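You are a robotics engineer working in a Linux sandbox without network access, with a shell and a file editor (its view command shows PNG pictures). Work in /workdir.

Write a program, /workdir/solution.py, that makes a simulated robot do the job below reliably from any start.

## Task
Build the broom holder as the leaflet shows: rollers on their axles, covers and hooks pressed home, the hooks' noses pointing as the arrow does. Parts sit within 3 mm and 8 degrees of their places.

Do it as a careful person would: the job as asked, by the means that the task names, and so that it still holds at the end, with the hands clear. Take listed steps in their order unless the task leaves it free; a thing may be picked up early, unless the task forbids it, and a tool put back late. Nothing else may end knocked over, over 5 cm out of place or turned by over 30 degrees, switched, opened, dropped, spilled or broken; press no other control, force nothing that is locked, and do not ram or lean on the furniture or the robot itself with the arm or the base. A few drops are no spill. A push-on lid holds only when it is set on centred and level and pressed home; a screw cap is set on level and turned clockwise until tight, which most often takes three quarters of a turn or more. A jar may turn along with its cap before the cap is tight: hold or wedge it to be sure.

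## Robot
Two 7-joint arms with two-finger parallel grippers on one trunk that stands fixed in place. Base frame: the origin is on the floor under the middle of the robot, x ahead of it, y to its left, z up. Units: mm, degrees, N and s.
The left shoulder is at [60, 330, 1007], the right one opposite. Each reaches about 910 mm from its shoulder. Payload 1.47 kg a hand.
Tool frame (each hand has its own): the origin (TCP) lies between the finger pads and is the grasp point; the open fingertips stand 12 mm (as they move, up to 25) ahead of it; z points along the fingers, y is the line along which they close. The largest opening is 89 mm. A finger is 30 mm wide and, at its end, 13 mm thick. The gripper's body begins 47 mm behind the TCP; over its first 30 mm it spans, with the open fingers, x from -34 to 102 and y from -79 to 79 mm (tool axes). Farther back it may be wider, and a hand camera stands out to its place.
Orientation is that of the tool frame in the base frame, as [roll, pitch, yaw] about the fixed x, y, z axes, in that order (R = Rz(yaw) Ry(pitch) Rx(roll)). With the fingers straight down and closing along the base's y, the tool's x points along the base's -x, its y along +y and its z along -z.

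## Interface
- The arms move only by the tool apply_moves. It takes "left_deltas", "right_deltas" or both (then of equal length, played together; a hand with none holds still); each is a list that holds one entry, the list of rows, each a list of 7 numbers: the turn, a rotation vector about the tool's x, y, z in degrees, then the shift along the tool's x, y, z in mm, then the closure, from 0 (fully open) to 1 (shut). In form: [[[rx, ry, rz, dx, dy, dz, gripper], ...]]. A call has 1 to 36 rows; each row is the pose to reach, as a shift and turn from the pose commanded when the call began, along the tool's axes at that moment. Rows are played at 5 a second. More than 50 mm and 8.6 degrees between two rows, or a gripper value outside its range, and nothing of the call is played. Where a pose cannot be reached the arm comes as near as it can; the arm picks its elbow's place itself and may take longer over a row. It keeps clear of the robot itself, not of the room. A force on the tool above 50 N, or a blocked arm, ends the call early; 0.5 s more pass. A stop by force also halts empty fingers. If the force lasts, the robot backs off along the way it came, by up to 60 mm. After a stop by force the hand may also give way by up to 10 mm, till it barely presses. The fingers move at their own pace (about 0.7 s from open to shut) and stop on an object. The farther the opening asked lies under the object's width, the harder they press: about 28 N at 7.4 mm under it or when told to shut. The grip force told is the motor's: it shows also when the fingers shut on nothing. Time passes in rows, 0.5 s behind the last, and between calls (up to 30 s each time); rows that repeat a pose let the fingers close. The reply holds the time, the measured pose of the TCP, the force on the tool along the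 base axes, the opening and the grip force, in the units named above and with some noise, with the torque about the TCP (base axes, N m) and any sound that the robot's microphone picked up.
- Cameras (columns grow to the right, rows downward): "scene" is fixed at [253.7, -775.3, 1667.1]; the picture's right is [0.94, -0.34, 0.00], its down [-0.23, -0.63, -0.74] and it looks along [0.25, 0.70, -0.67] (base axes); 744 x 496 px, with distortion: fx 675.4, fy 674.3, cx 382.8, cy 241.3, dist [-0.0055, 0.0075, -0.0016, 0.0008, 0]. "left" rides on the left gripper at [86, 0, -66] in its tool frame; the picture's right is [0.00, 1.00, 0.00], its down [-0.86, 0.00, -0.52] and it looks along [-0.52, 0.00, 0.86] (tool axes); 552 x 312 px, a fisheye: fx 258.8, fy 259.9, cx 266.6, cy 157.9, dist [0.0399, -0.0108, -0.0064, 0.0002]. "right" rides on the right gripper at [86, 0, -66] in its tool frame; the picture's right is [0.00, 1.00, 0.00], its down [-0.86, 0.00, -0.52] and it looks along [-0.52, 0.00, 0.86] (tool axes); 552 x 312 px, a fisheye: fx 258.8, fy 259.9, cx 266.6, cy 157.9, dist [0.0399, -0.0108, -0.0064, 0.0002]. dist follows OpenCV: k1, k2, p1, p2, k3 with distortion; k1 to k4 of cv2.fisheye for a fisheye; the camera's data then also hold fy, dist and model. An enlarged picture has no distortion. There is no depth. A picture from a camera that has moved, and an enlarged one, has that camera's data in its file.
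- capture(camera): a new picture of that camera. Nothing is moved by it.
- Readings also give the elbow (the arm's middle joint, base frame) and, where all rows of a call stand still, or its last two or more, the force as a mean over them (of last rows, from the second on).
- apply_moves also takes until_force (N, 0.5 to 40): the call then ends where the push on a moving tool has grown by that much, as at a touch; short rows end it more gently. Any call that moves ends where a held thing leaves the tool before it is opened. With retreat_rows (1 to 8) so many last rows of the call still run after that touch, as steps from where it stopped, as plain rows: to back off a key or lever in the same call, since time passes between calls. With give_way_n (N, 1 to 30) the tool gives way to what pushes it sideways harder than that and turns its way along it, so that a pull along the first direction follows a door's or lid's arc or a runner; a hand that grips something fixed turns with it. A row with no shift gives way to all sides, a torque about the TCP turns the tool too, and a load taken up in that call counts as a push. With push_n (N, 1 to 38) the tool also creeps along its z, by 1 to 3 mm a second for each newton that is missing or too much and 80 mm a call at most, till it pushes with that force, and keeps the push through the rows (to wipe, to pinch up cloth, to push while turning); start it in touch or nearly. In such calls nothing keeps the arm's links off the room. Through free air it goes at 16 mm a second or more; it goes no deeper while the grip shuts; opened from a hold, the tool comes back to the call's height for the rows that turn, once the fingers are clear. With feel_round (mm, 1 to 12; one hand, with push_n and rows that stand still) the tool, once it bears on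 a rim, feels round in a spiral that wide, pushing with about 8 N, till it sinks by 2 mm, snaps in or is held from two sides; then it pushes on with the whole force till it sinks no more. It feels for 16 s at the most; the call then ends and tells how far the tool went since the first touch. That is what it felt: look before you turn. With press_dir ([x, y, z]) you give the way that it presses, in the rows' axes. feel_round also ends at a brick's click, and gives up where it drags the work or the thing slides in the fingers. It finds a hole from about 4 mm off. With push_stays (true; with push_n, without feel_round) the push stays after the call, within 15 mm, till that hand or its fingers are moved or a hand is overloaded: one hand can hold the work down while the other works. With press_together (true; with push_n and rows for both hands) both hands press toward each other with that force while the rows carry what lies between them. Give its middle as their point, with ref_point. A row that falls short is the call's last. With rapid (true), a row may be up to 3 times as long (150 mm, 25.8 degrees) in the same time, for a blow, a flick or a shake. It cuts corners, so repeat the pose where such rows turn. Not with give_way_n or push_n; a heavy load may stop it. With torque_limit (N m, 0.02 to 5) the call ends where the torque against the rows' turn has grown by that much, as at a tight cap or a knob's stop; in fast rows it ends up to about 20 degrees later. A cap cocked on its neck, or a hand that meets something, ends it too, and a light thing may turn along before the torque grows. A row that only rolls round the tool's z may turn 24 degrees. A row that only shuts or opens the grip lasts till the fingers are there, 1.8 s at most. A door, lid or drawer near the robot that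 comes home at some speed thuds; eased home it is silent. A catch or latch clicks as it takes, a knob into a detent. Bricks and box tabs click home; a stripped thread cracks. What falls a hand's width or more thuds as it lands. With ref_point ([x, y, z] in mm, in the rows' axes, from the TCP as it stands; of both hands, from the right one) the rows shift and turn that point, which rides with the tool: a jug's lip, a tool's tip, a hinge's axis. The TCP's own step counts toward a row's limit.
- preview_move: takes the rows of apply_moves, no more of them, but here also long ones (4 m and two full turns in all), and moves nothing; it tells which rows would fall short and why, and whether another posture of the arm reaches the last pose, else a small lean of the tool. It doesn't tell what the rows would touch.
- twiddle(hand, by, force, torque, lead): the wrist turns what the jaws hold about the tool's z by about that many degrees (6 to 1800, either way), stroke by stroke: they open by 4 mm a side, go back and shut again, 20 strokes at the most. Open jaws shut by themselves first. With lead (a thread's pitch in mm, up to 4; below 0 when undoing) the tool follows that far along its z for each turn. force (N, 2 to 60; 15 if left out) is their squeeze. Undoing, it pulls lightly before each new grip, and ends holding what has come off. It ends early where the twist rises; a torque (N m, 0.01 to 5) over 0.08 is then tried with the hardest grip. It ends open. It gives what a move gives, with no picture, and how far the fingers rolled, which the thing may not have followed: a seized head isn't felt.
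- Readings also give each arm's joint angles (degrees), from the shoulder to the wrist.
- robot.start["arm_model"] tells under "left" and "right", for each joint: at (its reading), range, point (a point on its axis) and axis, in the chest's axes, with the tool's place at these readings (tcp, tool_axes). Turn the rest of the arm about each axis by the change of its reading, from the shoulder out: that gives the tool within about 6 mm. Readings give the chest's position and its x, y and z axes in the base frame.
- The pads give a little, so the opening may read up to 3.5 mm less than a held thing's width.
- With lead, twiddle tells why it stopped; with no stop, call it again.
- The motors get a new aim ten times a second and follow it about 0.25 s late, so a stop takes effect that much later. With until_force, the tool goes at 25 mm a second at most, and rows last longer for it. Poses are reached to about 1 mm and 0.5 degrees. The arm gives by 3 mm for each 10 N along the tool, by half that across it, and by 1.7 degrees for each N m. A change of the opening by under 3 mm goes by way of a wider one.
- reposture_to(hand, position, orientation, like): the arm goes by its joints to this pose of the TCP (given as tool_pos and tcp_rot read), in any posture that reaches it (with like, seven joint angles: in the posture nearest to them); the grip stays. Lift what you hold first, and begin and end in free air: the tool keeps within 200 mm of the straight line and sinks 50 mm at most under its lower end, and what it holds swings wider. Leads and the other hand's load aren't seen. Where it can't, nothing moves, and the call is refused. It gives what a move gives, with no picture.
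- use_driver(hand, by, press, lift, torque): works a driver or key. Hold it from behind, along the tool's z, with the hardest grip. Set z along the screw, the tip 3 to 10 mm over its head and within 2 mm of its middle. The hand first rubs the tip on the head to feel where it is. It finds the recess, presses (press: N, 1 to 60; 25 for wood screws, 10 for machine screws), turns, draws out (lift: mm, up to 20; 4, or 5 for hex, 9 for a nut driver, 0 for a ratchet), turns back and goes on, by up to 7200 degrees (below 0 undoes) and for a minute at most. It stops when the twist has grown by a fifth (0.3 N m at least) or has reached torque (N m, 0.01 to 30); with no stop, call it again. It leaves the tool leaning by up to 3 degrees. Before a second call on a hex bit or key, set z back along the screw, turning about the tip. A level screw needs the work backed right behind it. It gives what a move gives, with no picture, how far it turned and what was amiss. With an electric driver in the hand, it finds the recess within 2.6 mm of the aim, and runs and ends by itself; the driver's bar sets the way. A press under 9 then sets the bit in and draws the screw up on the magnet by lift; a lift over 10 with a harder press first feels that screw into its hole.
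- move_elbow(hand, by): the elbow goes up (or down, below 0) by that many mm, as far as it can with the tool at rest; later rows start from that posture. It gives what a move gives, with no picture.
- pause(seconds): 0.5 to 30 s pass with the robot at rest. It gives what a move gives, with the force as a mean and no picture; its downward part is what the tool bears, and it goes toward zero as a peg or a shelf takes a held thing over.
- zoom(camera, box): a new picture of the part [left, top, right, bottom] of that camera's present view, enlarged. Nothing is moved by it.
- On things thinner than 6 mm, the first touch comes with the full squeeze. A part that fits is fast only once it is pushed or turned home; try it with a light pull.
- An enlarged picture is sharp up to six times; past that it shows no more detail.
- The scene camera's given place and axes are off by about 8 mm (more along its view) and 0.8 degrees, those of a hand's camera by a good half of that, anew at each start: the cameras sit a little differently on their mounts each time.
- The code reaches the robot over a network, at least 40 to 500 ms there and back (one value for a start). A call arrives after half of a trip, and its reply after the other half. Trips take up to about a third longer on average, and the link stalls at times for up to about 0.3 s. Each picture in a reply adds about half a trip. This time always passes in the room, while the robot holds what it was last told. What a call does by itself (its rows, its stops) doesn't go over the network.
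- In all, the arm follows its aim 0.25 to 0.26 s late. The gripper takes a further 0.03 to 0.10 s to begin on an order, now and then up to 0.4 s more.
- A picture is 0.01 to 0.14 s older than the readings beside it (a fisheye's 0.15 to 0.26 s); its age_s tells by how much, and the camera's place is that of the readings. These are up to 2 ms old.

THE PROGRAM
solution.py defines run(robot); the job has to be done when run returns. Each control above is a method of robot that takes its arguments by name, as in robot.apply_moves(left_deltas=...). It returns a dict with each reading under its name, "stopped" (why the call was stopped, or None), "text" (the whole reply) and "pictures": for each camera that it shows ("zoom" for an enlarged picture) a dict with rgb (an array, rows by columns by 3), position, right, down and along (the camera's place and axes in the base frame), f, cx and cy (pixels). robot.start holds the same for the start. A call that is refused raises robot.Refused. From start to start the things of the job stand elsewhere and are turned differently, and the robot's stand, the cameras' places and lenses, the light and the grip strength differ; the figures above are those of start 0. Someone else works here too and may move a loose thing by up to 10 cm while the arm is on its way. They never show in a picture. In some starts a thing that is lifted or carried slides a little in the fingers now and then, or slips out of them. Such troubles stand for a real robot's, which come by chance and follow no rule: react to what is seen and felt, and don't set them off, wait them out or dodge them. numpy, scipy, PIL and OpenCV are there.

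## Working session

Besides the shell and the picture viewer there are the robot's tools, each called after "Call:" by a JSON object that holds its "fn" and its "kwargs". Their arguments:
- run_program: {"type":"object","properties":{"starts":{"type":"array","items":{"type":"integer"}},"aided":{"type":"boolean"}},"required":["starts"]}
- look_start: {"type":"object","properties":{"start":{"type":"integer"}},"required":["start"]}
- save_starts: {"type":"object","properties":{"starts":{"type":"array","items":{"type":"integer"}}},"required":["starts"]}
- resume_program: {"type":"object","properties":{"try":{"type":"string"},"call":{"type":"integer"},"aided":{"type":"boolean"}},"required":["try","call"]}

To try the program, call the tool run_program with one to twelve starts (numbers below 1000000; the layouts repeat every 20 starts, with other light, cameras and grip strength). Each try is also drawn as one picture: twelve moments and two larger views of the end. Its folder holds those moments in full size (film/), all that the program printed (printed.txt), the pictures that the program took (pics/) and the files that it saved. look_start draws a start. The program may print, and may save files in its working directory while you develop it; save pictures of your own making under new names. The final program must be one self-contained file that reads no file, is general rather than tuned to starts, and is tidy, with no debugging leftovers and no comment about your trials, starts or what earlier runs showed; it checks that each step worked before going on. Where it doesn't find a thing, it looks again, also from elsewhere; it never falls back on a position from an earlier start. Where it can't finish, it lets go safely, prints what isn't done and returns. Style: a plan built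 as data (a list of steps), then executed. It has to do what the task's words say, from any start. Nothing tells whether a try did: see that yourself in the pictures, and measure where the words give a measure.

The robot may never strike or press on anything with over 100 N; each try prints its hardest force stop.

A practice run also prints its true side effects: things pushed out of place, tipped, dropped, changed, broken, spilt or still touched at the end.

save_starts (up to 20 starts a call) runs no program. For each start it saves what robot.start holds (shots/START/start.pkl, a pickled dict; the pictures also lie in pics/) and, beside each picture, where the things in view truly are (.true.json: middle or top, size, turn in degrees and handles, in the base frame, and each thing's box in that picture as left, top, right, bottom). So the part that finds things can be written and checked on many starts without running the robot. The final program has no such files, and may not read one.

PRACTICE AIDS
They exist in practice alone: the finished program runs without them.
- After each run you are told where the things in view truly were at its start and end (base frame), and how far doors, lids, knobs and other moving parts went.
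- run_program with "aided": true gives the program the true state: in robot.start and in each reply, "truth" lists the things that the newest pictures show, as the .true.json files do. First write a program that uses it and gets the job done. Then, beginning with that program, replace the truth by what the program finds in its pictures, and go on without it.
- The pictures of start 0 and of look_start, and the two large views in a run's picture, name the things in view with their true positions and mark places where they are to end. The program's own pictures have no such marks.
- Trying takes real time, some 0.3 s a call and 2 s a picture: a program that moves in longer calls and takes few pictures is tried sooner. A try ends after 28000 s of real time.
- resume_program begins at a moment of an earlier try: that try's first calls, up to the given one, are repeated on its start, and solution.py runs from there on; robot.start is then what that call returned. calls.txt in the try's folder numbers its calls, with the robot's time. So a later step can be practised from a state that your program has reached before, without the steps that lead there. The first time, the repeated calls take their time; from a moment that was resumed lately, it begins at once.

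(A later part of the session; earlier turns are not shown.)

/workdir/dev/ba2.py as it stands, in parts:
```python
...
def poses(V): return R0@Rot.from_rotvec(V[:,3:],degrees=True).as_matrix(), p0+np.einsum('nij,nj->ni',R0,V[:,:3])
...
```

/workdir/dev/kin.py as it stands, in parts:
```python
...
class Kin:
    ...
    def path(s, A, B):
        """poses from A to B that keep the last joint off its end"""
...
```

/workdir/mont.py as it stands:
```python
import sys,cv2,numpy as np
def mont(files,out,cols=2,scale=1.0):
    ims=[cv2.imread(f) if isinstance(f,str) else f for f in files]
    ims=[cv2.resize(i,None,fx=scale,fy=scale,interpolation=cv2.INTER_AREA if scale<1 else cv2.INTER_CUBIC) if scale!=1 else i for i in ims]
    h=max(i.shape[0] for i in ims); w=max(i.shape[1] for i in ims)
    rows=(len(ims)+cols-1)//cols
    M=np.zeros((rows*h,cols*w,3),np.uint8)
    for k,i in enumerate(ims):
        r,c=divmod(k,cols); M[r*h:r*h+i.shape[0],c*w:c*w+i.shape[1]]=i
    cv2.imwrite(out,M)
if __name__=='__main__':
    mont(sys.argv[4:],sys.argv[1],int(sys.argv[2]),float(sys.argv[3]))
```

View /tmp/a.png

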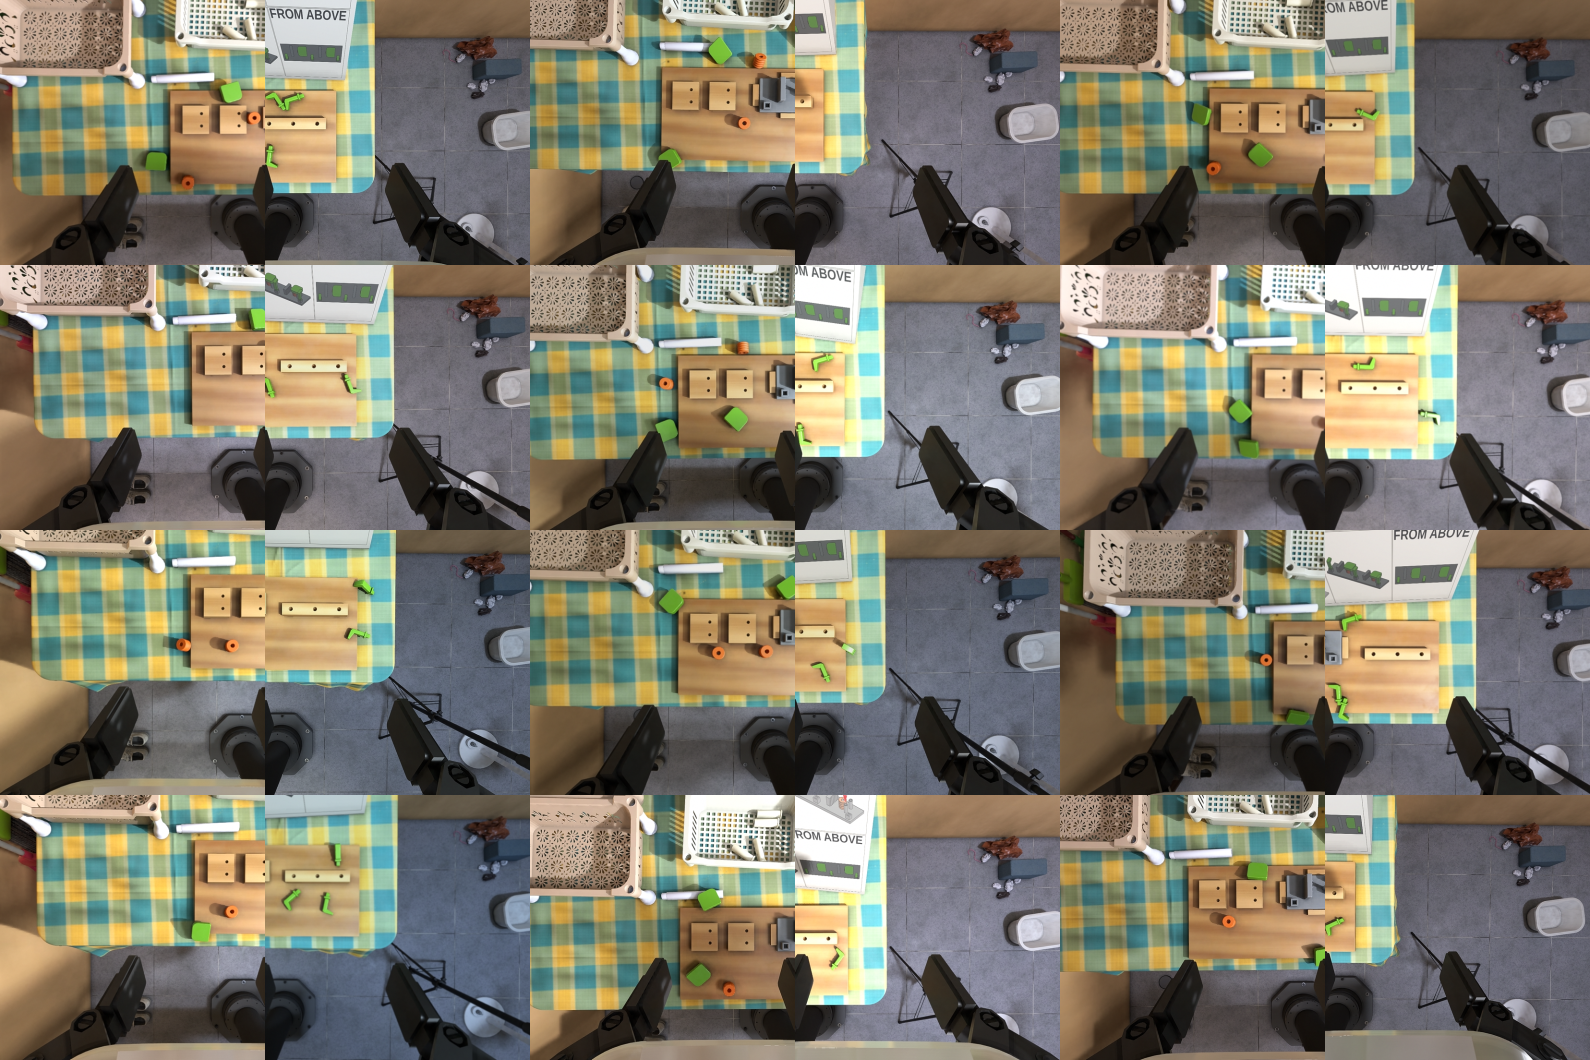

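```bash
mkdir -p /workdir/src; cd /workdir/src; cat > 00_head.py <<'EOF'
"""Builds the broom holder: two rollers, two covers and three hooks on the rail.

The hand cameras find the rail and calibrate themselves on it. Each part is then
located by fitting its outline, picked with a grasp that also suits its seat (set
down and taken anew where no such grasp exists), measured in the fingers, put in,
pressed home and checked. Lengths are in mm, poses are 4 x 4 matrices.
"""
import itertools
from collections import namedtuple

import cv2
import numpy as np
from scipy.optimize import least_squares
from scipy.spatial.transform import Rotation

cv2.setNumThreads(1)


# ---------------------------------------------------------------- geometry

X, Y, Z = np.eye(3)


def pose(rotation=np.eye(3), place=(0, 0, 0)):
    T = np.eye(4)
    T[:3, :3], T[:3, 3] = rotation, place
    return T


def shift(x=0.0, y=0.0, z=0.0):
    return pose(place=(x, y, z))


def turn(axis, degrees):
    return pose(Rotation.from_rotvec(np.radians(degrees) * np.asarray(axis)).as_matrix())


def moved(T, by):
    return pose(T[:3, :3], T[:3, 3] + by)


def nudge(step):
    """The pose of a small step: three shifts, then a rotation vector in degrees."""
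    return pose(Rotation.from_rotvec(step[3:6], degrees=True).as_matrix(), step[:3])


def step_of(T):
    return np.r_[T[:3, 3], Rotation.from_matrix(T[:3, :3]).as_rotvec(degrees=True)]


def inv(T):
    return np.linalg.inv(T)


def apply(T, points):
    """Points carried by one pose, or by each of a stack of poses."""
    points = np.asarray(points, float)
    if T.ndim == 2:
        return points @ T[:3, :3].T + T[:3, 3]
    return points @ T[:, :3, :3].transpose(0, 2, 1) + T[:, None, :3, 3]


def unit(v):
    return v / (np.linalg.norm(v, axis=-1, keepdims=True) + 1e-12)


def angle(a, b):
    return np.degrees(np.arccos(np.clip(np.sum(unit(a) * unit(b), -1), -1, 1)))


def swing(a, b):
    """The rotation vectors of the shortest turns that take directions a to b."""
    return unit(np.cross(a, b)) * np.radians(angle(a, b))[..., None]


def leaning(yaw, lean):
    """A tool that points down with its camera toward yaw, the camera's side raised by lean."""
    return turn(Z, yaw) @ turn(X, 180) @ turn(Y, lean)


def grid(*axes):
    return np.stack(np.meshgrid(*axes, indexing="ij"), -1).reshape(-1, len(axes))


def sample(image, pixels):
    """Image values at pixel positions of any shape; 0 outside the image."""
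    flat = np.asarray(pixels, np.float32).reshape(-1, 2)
    padded = np.zeros((-(-max(len(flat), 1) // 1024) * 1024, 2), np.float32)
    padded[:len(flat)] = flat
    values = cv2.remap(image, padded.reshape(-1, 1024, 2), None, cv2.INTER_LINEAR)
    return values.reshape(len(padded), -1)[:len(flat)].reshape(pixels.shape[:-1] + image.shape[2:])
EOF
cat > 20_rail.py <<'EOF'


# ---------------------------------------------------------------- pictures

CAMERA_MOUNT = shift(86, 0, -66) @ turn(Y, -31.1) @ turn(Z, 90)


class View:
    """An enlarged picture of a hand camera, with the pose of the tool that took it."""

    def __init__(self, picture, tool, arm):
        self.rgb, self.f = picture["rgb"], picture["f"]
        self.centre = np.array([picture["cx"], picture["cy"]])
        self.tool, self.arm, self.maps = tool, arm, {}

    @property
    def pose(self):
        return self.tool @ self.arm.mount

    def project(self, points, camera=None):
        camera = self.pose if camera is None else camera
        p = (np.asarray(points) - camera[:3, 3]) @ camera[:3, :3]
        return p[..., :2] / np.maximum(p[..., 2:], 1) * self.f + self.centre

    def ray(self, pixels):
        p = (np.asarray(pixels, float) - self.centre) / self.f
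        return unit(np.concatenate([p, np.ones_like(p[..., :1])], -1) @ self.pose[:3, :3].T)

    def on_level(self, pixels, height):
        ray, eye = self.ray(pixels), self.pose[:3, 3]
        return eye + ray * (height - eye[2]) / np.minimum(ray[..., 2:], -0.05)

    def scale(self, point):
        """Pixels for each mm at that point."""
        camera = self.pose
        return self.f / max((point - camera[:3, 3]) @ camera[:3, 2], 1)

    def holds(self, pixels, border=2):
        size = np.array(self.rgb.shape[1::-1])
        return np.all((pixels > border) & (pixels < size - 1 - border), -1)

    def map(self, name):
        if name not in self.maps:
            r, g, b = cv2.split(cv2.GaussianBlur(self.rgb.astype(np.float32), (0, 0), 0.6))
            self.maps[name] = MAPS[name](r, g, b)
        return self.maps[name]


def slopes(r, g, b):
    grey = (r + g + b) / 24
    return cv2.merge([cv2.Sobel(grey, cv2.CV_32F, 1, 0), cv2.Sobel(grey, cv2.CV_32F, 0, 1)])


MAPS = {
    "slopes": slopes,
    "wood": lambda r, g, b: np.clip((r - b) / (r + b + 10) / 0.12 - 0.4, 0, 1) * (r > 0.97 * g),
    "grey": lambda r, g, b: np.clip(2 - np.ptp([r, g, b], axis=0) / (g + 10) / 0.2, 0, 1),
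    "green": lambda r, g, b: (2 * g - r - b) / (g + 8),
    "orange": lambda r, g, b: (2 * r - 1.5 * g - 0.5 * b) / (r + 8),
}


# ---------------------------------------------------------------- finding the rail

def ring_edges(radius, z):
    a = np.radians(np.arange(0, 360, 12))
    return np.c_[radius * np.cos(a), radius * np.sin(a), 0 * a + z, -np.sin(a), np.cos(a), 0 * a]


def polygon_edges(corners, z, count=8):
    corners = np.c_[corners, np.full(len(corners), z)]
    return np.array([np.r_[a + u * (b - a), unit(b - a)] for a, b in zip(corners, np.roll(corners, -1, 0))
                     for u in np.linspace(0.15, 0.85, count)])


def square_edges(half, z):
    return polygon_edges(half * np.array([[1, 1], [-1, 1], [-1, -1], [1, -1]]), z)


# The rail's frame lies on the board under its middle, with x along the arrow.
# A mark is a point of the rail and the edges round it (places and directions).
Mark = namedtuple("Mark", "point edges")
TUBE_EDGES = np.vstack([ring_edges(5.7, 0), ring_edges(4.4, 0), ring_edges(3.2, -1.3)])
SQUARE_EDGES = np.vstack([square_edges(8.1, 0), square_edges(5.4, 0), square_edges(4.15, -1.3)])
MARKS = ([Mark(np.array([x, y, 32.0]), TUBE_EDGES) for y in (33, -99) for x in (21, -7)]
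         + [Mark(np.array([-27.0, y, 20]), SQUARE_EDGES) for y in (124, 0, -124)]
         + [Mark(np.array([23.0, 0, 8]), polygon_edges([[8.3, 0], [-4.3, 9.2], [-4.3, -9.2]], 0, 20))])
Sighting = namedtuple("Sighting", "view point pixel score")


def rough_rail(views, height):
    """The pose of a grey strip of the rail's size amid wood, and how well it matches."""
    xs, ys = np.arange(300, 1000, 2.0), np.arange(-600, 600, 2.0)
    points = grid(xs, ys, [height + 8])
    sums, count = np.zeros((2, len(points)), np.float32), np.full(len(points), 1e-3, np.float32)
    for view in views:
        pixels = view.project(points)
        seen = view.holds(pixels) & ~behind_fingers(view, pixels)
        sums += [sample(view.map(name), pixels) * seen for name in ("wood", "grey")]
        count += seen
    wood, grey = (sums / count).reshape(2, len(xs), len(ys))
    cells = grid(*[np.arange(-160, 161, 2.0)] * 2, [0])
    best = (-1, None)
    for yaw in range(-90, 90, 3):
        beyond = (np.abs(apply(turn(Z, -yaw), cells)[:, :2]) - [40, 140]).max(1).reshape(161, 161)
        inside, rim = (beyond < -2).astype(np.float32), ((beyond > 2) & (beyond < 16)).astype(np.float32)
        match = (cv2.filter2D(grey * (1 - wood), -1, inside / inside.sum(), borderType=cv2.BORDER_CONSTANT)
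                 * cv2.filter2D(wood, -1, rim / rim.sum(), borderType=cv2.BORDER_CONSTANT))
        i, j = np.unravel_index(match.argmax(), match.shape)
        if match[i, j] > best[0]:
            best = (match[i, j], shift(xs[i], ys[j], height) @ turn(Z, yaw))
    return best[1], best[0]


def mark_scores(view, rail, mark, offsets):
    """How well the picture's edges follow a mark's, for each offset in pixels."""
    points = apply(rail, mark.point + mark.edges[:, :3])
    pixels = view.project(points)
    along = unit(view.project(points + 0.1 * mark.edges[:, 3:] @ rail[:3, :3].T) - pixels).astype(np.float32)
    g = sample(view.map("slopes"), pixels + offsets[:, None])
    across = np.abs(g[..., 0] * along[:, 1] - g[..., 1] * along[:, 0])
    lengthwise = np.abs(g[..., 0] * along[:, 0] + g[..., 1] * along[:, 1])
    return (np.sqrt(across + 1) - np.sqrt(lengthwise + 1)).mean(1)


def sight_marks(view, rail, reach, marks=MARKS):
    """Finds the marks up to reach mm from where they are expected: first as one pattern, then each."""
    marks = [m for m in marks if view.holds(view.project(apply(rail, m.point + m.edges[:, :3]))).all()]
    if not marks:
        return []
    pixels = view.project(apply(rail, [m.point for m in marks]))
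    scale = view.scale(apply(rail, np.mean([m.point for m in marks], 0)))
    span = int(reach * scale) + 2
    steps = np.arange(-span, span + 1.0)
    offsets = grid(steps, steps)
    maps = [cv2.dilate(np.minimum(mark_scores(view, rail, m, offsets), 1.5).reshape(len(steps), -1)
                       .astype(np.float32), np.ones((3, 3))) for m in marks]
    arms = pixels - pixels.mean(0)
    best = (-np.inf, None)
    for grow, spin in grid(*[np.linspace(-1, 1, 2 * (span // 4) + 3) * reach / 250] * 2):
        spread = grow * arms + spin * arms[:, ::-1] * [-1, 1]
        total = sum(sample(m, (offsets + d + span)[:, ::-1]) for m, d in zip(maps, spread))
        if total.max() > best[0]:
            best = (total.max(), offsets[total.argmax()] + spread)
    found = []
    for mark, pixel, offset in zip(marks, pixels, best[1]):
        for width, count in ((max(3, scale), 13), (0.5, 11)):
            near = offset + grid(*[np.linspace(-width, width, count)] * 2)
            scores = mark_scores(view, rail, mark, near)
            offset = near[scores.argmax()]
        if scores.max() > 0.3:
            found.append(Sighting(view, mark.point, pixel + offset, scores.max()))
    return found


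def fit_rail(sightings, rail, mount, rail_slack, mount_slack):
    """The rail's pose and the camera's mount that explain the sightings, and their misses in mm."""
    tools = np.array([s.view.tool for s in sightings])
    points = np.array([s.point for s in sightings])
    seen = np.array([(s.pixel - s.view.centre) / s.view.f for s in sightings])

    def misses(x):
        cameras = tools @ mount @ nudge(x[6:])
        p = np.einsum("nji,nj->ni", cameras[:, :3, :3], apply(rail @ nudge(x), points) - cameras[:, :3, 3])
        return (p[:, :2] / p[:, 2:] - seen) * 250

    def residuals(x, soft):
        miss = misses(x) / 0.25
        weight = (1 + np.sum(miss ** 2, 1, keepdims=True) / soft ** 2) ** -0.4
        return np.r_[(miss * weight).ravel(), x / np.r_[rail_slack, mount_slack]]

    x = np.zeros(12)
    for soft in (20, 2):
        x = least_squares(residuals, x, args=(soft,), method="lm").x
    return rail @ nudge(x), mount @ nudge(x[6:]), np.linalg.norm(misses(x), axis=1)
EOF
cd ..; cat > dev/o2.py <<'EOF'
import os; os.environ['OMP_NUM_THREADS']='1'; os.environ['OPENBLAS_NUM_THREADS']='1'
import sys,glob,pickle,time,json; sys.path.insert(0,'/workdir')
from mont import mont
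for _f in sorted(glob.glob('/workdir/src/*.py')): exec(compile(open(_f).read(),_f,'exec'))
np.set_printoptions(suppress=True,precision=2,linewidth=200)
class FakeArm:
    def __init__(s,name): s.mount=CAMERA_MOUNT.copy(); s.name=name
def reading_pose(r,h): return pose(Rotation.from_euler('xyz',r[h+'_tcp_rot'],degrees=True).as_matrix(),r[h+'_tool_pos'])
def load(run):
    L=pickle.load(open((glob.glob(f'/workdir/runs/{run}/log.pkl') or glob.glob(f'/workdir/runs/{run}*/log.pkl'))[0],'rb'))
    arms={h:FakeArm(h) for h in ('left','right')}; V={}; truth=None
    for k,e in L:
        if k=='zoom' and e['cam']!='scene':
            v=View(e['pic'],reading_pose(e['reading'],e['cam']),arms[e['cam']]); v.opening=e['reading'][e['cam']+'_grip_width']; V[e['name']]=v
        if k=='truth': truth=e
    return V,arms,truth
if 'behind_fingers' not in globals():
    def behind_fingers(view,pixels): return sample(view.rgb,pixels).max(-1)<45
EOF
cat > dev/t_rail.py <<'EOF'
exec(open('/workdir/dev/o2.py').read())
out={}
for s in [0,2,3,6,7,8,9,12,13,15,17,18]:
    V,arms,truth=load(f'006_start{s}'); t=time.time()
    tr=[x for x in truth if 'rail' in x['name']][0]['centre']
    rail0,sc=rough_rail([v for k,v in V.items() if 'survey' in k],760); t1=time.time()-t
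    print(s,tr,'rough',step_of(rail0),round(sc,2),round(t1,1))
    for h in ('left','right'):
        vs=[v for k,v in V.items() if k.startswith(h+'_rail')]; t=time.time()
        opts=[(r,sight_marks(vs[0],r,16)) for r in (rail0,rail0@turn(Z,180))]
        sc=[round(sum(x.score for x in o[1]),1) for o in opts]; rail,S=opts[int(np.argmax(sc))]
        for i in range(len(vs)):
            if i: S+=sight_marks(vs[i],rail,10 if i<3 else 4)
            rail,arms[h].mount,miss=fit_rail(S,rail,CAMERA_MOUNT,[30,30,30,.3,.3,10],[4,4,4,.4,.4,.4])
        print('   ',h,sc,len(vs),len(S),(step_of(rail)-np.r_[tr[:2],762,0,0,0]),step_of(inv(CAMERA_MOUNT)@arms[h].mount),np.percentile(miss,[50,90,100]),round(time.time()-t,1))
        out[s,h]=(rail,arms[h].mount)
pickle.dump(out,open('/workdir/dev/cal006.pkl','wb'))
EOF
python3 dev/t_rail.py
```

```text
0 [640.0, 20.0, 778.0] rough [640.  20. 760.   0.   0.   0.] 0.97 3.4
    left [np.float32(27.8), np.float32(4.6)] 6 47 [ 0.81 -0.54 -0.08 -0.02 -0.54 -0.14] [ 0.87  2.1  -0.68  0.53  0.03  0.28] [0.31 0.97 3.79] 2.6
    right [np.float32(29.8), np.float32(5.2)] 6 48 [ 1.36 -0.71 -0.18  0.04 -0.39 -0.22] [-0.63  1.43  0.03  0.08 -0.07  0.1 ] [0.35 0.97 5.89] 2.3
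2 [690.0, 120.0, 778.0] rough [690. 118. 760.   0.   0.   0.] 0.94 3.2
    left [np.float32(30.3), np.float32(4.4)] 6 47 [ 1.04 -0.42 -0.07  0.04 -0.42  0.1 ] [-2.61  2.53 -5.46 -0.01 -0.49 -0.9 ] [0.25 0.65 4.31] 2.4
    right [np.float32(29.1), np.float32(5.1)] 5 40 [ 0.81 -0.09  0.83  0.03 -0.47  0.33] [ 0.88  0.64  2.59  0.13  0.21 -0.49] [0.3  0.45 4.7 ] 2.3
3 [640.0, 70.0, 778.0] rough [640.  74. 760.   0.   0.   0.] 0.95 3.4
    left [np.float32(29.2), np.float32(4.8)] 6 47 [ 0.95 -0.92  0.48  0.12 -0.44 -0.16] [ 0.13 -0.57 -0.86 -0.11  0.34  0.01] [0.27 0.89 4.55] 2.4
    right [np.float32(25.8), np.float32(4.5)] 6 48 [ 0.97 -0.32  0.26  0.03 -0.39 -0.04] [-0.85  1.88  5.86  0.34  0.21 -0.14] [0.23 0.74 1.56] 2.2
6 [690.0, -30.0, 778.0] rough [694. -28. 760.   0.   0.   0.] 0.93 3.5
    left [np.float32(32.3), np.float32(5.9)] 6 47 [ 1.07 -0.44 -0.18 -0.07 -0.63  0.16] [-0.14  1.87 -2.56 -0.25 -0.02  0.31] [0.28 0.92 3.73] 2.7
    right [np.float32(27.1), np.float32(4.6)] 6 48 [ 1.04 -0.43  0.54  0.1  -0.3  -0.09] [-3.15  2.43  3.28  0.14  0.26  0.11] [0.24 0.73 6.05] 2.3
7 [640.0, 70.0, 778.0] rough [642.  76. 760.   0.   0.   0.] 0.91 3.6
    left [np.float32(30.8), np.float32(7.7)] 6 46 [ 1.15 -0.46 -0.03  0.05 -0.68  0.27] [ 4.13 -1.96 -7.05 -0.26  0.35  0.  ] [0.23 0.51 1.43] 2.5
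    right [np.float32(29.8), np.float32(5.2)] 6 47 [ 1.21 -0.48  0.08  0.15 -0.35 -0.15] [-2.87  3.69  5.4  -0.15  0.4  -0.09] [0.21 0.58 2.24] 2.3
8 [640.0, -30.0, 778.0] rough [640. -30. 760.   0.   0.   0.] 0.9 3.2
    left [np.float32(25.7), np.float32(4.9)] 6 46 [ 1.02 -0.46  0.48 -0.07 -0.58 -0.28] [ 0.55  2.23  0.92  0.1  -0.19 -0.28] [0.31 0.73 1.41] 2.5
    right [np.float32(26.3), np.float32(4.6)] 6 48 [ 0.95 -0.58 -0.42  0.16 -0.53 -0.12] [-1.24  0.22  9.42  0.03 -0.03  0.03] [0.26 0.6  2.1 ] 2.4
9 [740.0, -30.0, 778.0] rough [744. -30. 760.   0.   0.   0.] 0.93 3.1
    left [np.float32(29.0), np.float32(5.1)] 6 47 [ 0.87 -0.92  0.86 -0.11 -0.75 -0.69] [ 1.44  5.87 -1.52 -0.23 -0.08  0.34] [0.28 0.76 4.21] 2.2
    right [np.float32(29.4), np.float32(4.9)] 6 47 [ 0.84 -0.5  -0.53  0.25 -0.46 -0.09] [-2.31 -1.19  3.19 -0.13  0.06 -0.09] [0.2  0.42 2.27] 2.2
12 [690.0, 70.0, 778.0] rough [690.  68. 760.   0.   0.   0.] 0.96 3.4
    left [np.float32(27.9), np.float32(5.0)] 6 47 [ 0.78 -0.71  0.16  0.12 -0.76 -0.16] [ 0.98 -3.94  7.78 -0.14 -0.05 -0.1 ] [0.32 0.84 3.55] 2.4
    right [np.float32(28.5), np.float32(4.5)] 6 48 [ 0.97 -0.6   0.09  0.2  -0.48  0.06] [-0.64 -0.83  1.07 -0.19  0.09  0.23] [0.2  0.83 6.02] 2.2
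13 [640.0, -80.0, 778.0] rough [638. -80. 760.   0.   0.   0.] 0.94 3.1
    left [np.float32(28.4), np.float32(6.5)] 6 47 [ 1.11 -0.36  0.37  0.29 -0.58  0.17] [-0.11 -1.2  -3.59  0.06 -0.04 -0.21] [0.24 0.58 4.39] 2.0
    right [np.float32(22.2), np.float32(3.5)] 6 48 [ 0.84 -0.35  0.11  0.18 -0.39 -0.13] [-1.75 -0.66  1.35 -0.02  0.14  0.19] [0.18 0.48 1.6 ] 2.3
15 [740.0, -30.0, 778.0] rough [738. -34. 760.   0.   0.   0.] 0.87 3.1
    left [np.float32(31.0), np.float32(5.2)] 6 46 [ 0.76 -0.86  0.64 -0.1  -0.61 -0.5 ] [-3.54  2.47 -5.83 -0.23  0.1   0.49] [0.28 0.84 2.17] 2.3
    right [np.float32(25.4), np.float32(5.5)] 6 47 [ 1.05 -0.59 -0.06  0.22 -0.68 -0.22] [-1.3  -1.17 -0.89  0.32 -0.44  0.17] [0.22 0.51 5.34] 2.2
17 [590.0, 70.0, 778.0] rough [592.  68. 760.   0.   0.   0.] 0.89 3.7
    left [np.float32(28.1), np.float32(5.2)] 6 47 [ 1.03 -0.27  0.36  0.2  -0.32  0.1 ] [ 0.12  0.5  -9.61  0.26  0.52 -0.11] [0.22 0.46 4.05] 2.2
    right [np.float32(29.7), np.float32(6.1)] 6 47 [ 0.88 -0.68  0.13  0.   -0.3  -0.19] [-6.89  2.26 -3.87 -0.51 -0.38  0.17] [0.25 0.52 2.  ] 2.1
18 [690.0, 120.0, 778.0] rough [690. 120. 760.   0.   0.   0.] 0.89 2.9
    left [np.float32(30.4), np.float32(5.3)] 6 47 [ 1.16 -0.75  0.23  0.06 -0.58  0.14] [-0.72  1.34 -3.97  0.57 -0.06  0.35] [0.19 0.77 2.26] 2.1
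    right [np.float32(28.4), np.float32(6.2)] 5 40 [ 1.21 -0.48  0.53  0.12 -0.54  0.15] [-0.38  3.99 -7.91 -0.55  0.41 -0.32] [0.26 0.53 5.35] 2.0
```

```bash
cd /workdir; cat > dev/t_rail2.py <<'EOF'
exec(open('/workdir/dev/o2.py').read())
cal=pickle.load(open('/workdir/dev/cal006.pkl','rb'))
sets=[]
for s in [0,2,3,6,7,8,9,12,13,15,17,18]:
    V,arms,truth=load(f'006_start{s}'); tr=[x for x in truth if 'rail' in x['name']][0]['centre']
    for h in ('left','right'):
        rail,arms[h].mount=cal[s,h]; S=[]
        for k,v in V.items():
            if k.startswith(h+'_rail'): S+=sight_marks(v,rail,1.5); v.rgb=None; v.maps={}
        idx=np.array([[np.allclose(m.point,x.point) for m in MARKS].index(True) for x in S])
        sets.append(dict(s=s,h=h,tr=tr,idx=idx,tools=np.array([x.view.tool for x in S]),seen=np.array([(x.pixel-x.view.centre)/x.view.f for x in S]),score=np.array([x.score for x in S]),x=np.r_[rail[:3,3],0,step_of(inv(CAMERA_MOUNT)@arms[h].mount)]))
P=np.array([m.point for m in MARKS])
def miss(d,x,P):
    cams=d['tools']@CAMERA_MOUNT@nudge(x[4:]); W=apply(shift(*x[:3])@turn(Z,x[3]),P[d['idx']])
    p=np.einsum('nji,nj->ni',cams[:,:3,:3],W-cams[:,:3,3]); return (p[:,:2]/p[:,2:]-d['seen'])*250
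for it in range(8):
    for d in sets: d['x']=least_squares(lambda x:np.r_[miss(d,x,P).ravel(),x[4:]*.25/np.array([4,4,4,.4,.4,.4])],d['x'],loss='cauchy',f_scale=.4).x
    P=least_squares(lambda p:np.concatenate([miss(d,d['x'],p.reshape(-1,3)).ravel() for d in sets]),P.ravel(),loss='cauchy',f_scale=.4).x.reshape(-1,3)
print(P)
E=np.array([d['x'][:4]-np.r_[d['tr'][:2],762,0] for d in sets]); print(E[0::2].mean(0),E[0::2].std(0),E[1::2].mean(0),E[1::2].std(0))
R=np.concatenate([miss(d,d['x'],P) for d in sets]); I=np.concatenate([d['idx'] for d in sets]); Sc=np.concatenate([d['score'] for d in sets]); n=np.linalg.norm(R,axis=1)
for i in range(8): print(i,np.percentile(n[I==i],[50,90,97]),np.percentile(Sc[I==i],[3,10,50]))
print(np.percentile(Sc[n>1],[10,50,90]),(n>1).mean())
EOF
python3 dev/t_rail2.py
```

```text
[[  20.88   32.8    32.19]
 [  -7.08   32.82   32.11]
 [  20.98  -99.08   31.87]
 [  -6.99  -99.07   31.85]
 [ -27.02  124.31   19.77]
 [ -26.99   -0.07   19.94]
 [ -26.98 -124.04   19.76]
 [  23.31    0.28    8.31]]
[ 0.74 -0.51  0.15 -0.09] [0.16 0.2  0.34 0.29] [ 0.83 -0.47  0.06 -0.08] [0.14 0.15 0.35 0.15]
0 [0.19 0.41 0.55] [1.99 2.28 2.92]
1 [0.19 0.36 0.51] [2.02 2.35 2.98]
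2 [0.2  1.31 3.69] [0.43 0.59 3.32]
3 [0.15 0.33 0.45] [2.59 2.96 3.69]
4 [0.18 0.44 0.68] [2.02 2.39 3.43]
5 [0.15 0.33 0.42] [2.13 2.95 3.88]
6 [0.18 0.37 1.09] [0.84 3.33 4.21]
7 [0.14 0.3  0.43] [3.86 4.09 4.58]
[0.35 0.48 0.73] 0.018850987432675045
```

```bash
cd /workdir; python3 - <<'EOF'
s=open('src/20_rail.py').read()
s=s.replace("for x in (21, -7)]","for x in (22, -6)]").replace("np.array([-27.0, y, 20])","np.array([-26.0, y, 19.8])").replace("np.array([23.0, 0, 8])","np.array([24.3, 0.2, 8.3])").replace("if scores.max() > 0.3:","if scores.max() > 1.2:")
open('src/20_rail.py','w').write(s)
exec(open('/workdir/dev/o2.py').read())
ims=[]
for s,ns in [(7,['roller1_0','hook2_1','cover0_2']),(8,['roller1_1','hook1_0','hook2_2']),(17,['roller0_0','cover1_1','hook1_0']),(9,['roller1_0','hook1_1','cover1_0']),(2,['roller1_1','cover1_0','hook0_0']),(15,['roller0_1','hook0_0','cover0_1'])]:
    V,arms,truth=load(f'006_start{s}')
    for n in ns:
        if n not in V: n=[k for k in V if k.startswith(n[:-1])][0]
        v=V[n]; F=v.map('orange' if 'roller' in n else 'green')
        ims+= [v.rgb[76:476,76:476,::-1],cv2.applyColorMap(np.clip(F[76:476,76:476]/1.5*255,0,255).astype(np.uint8),cv2.COLORMAP_JET)]
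mont(ims,'/tmp/a.png',6,0.55)
EOF
```

```text
(no output)
```

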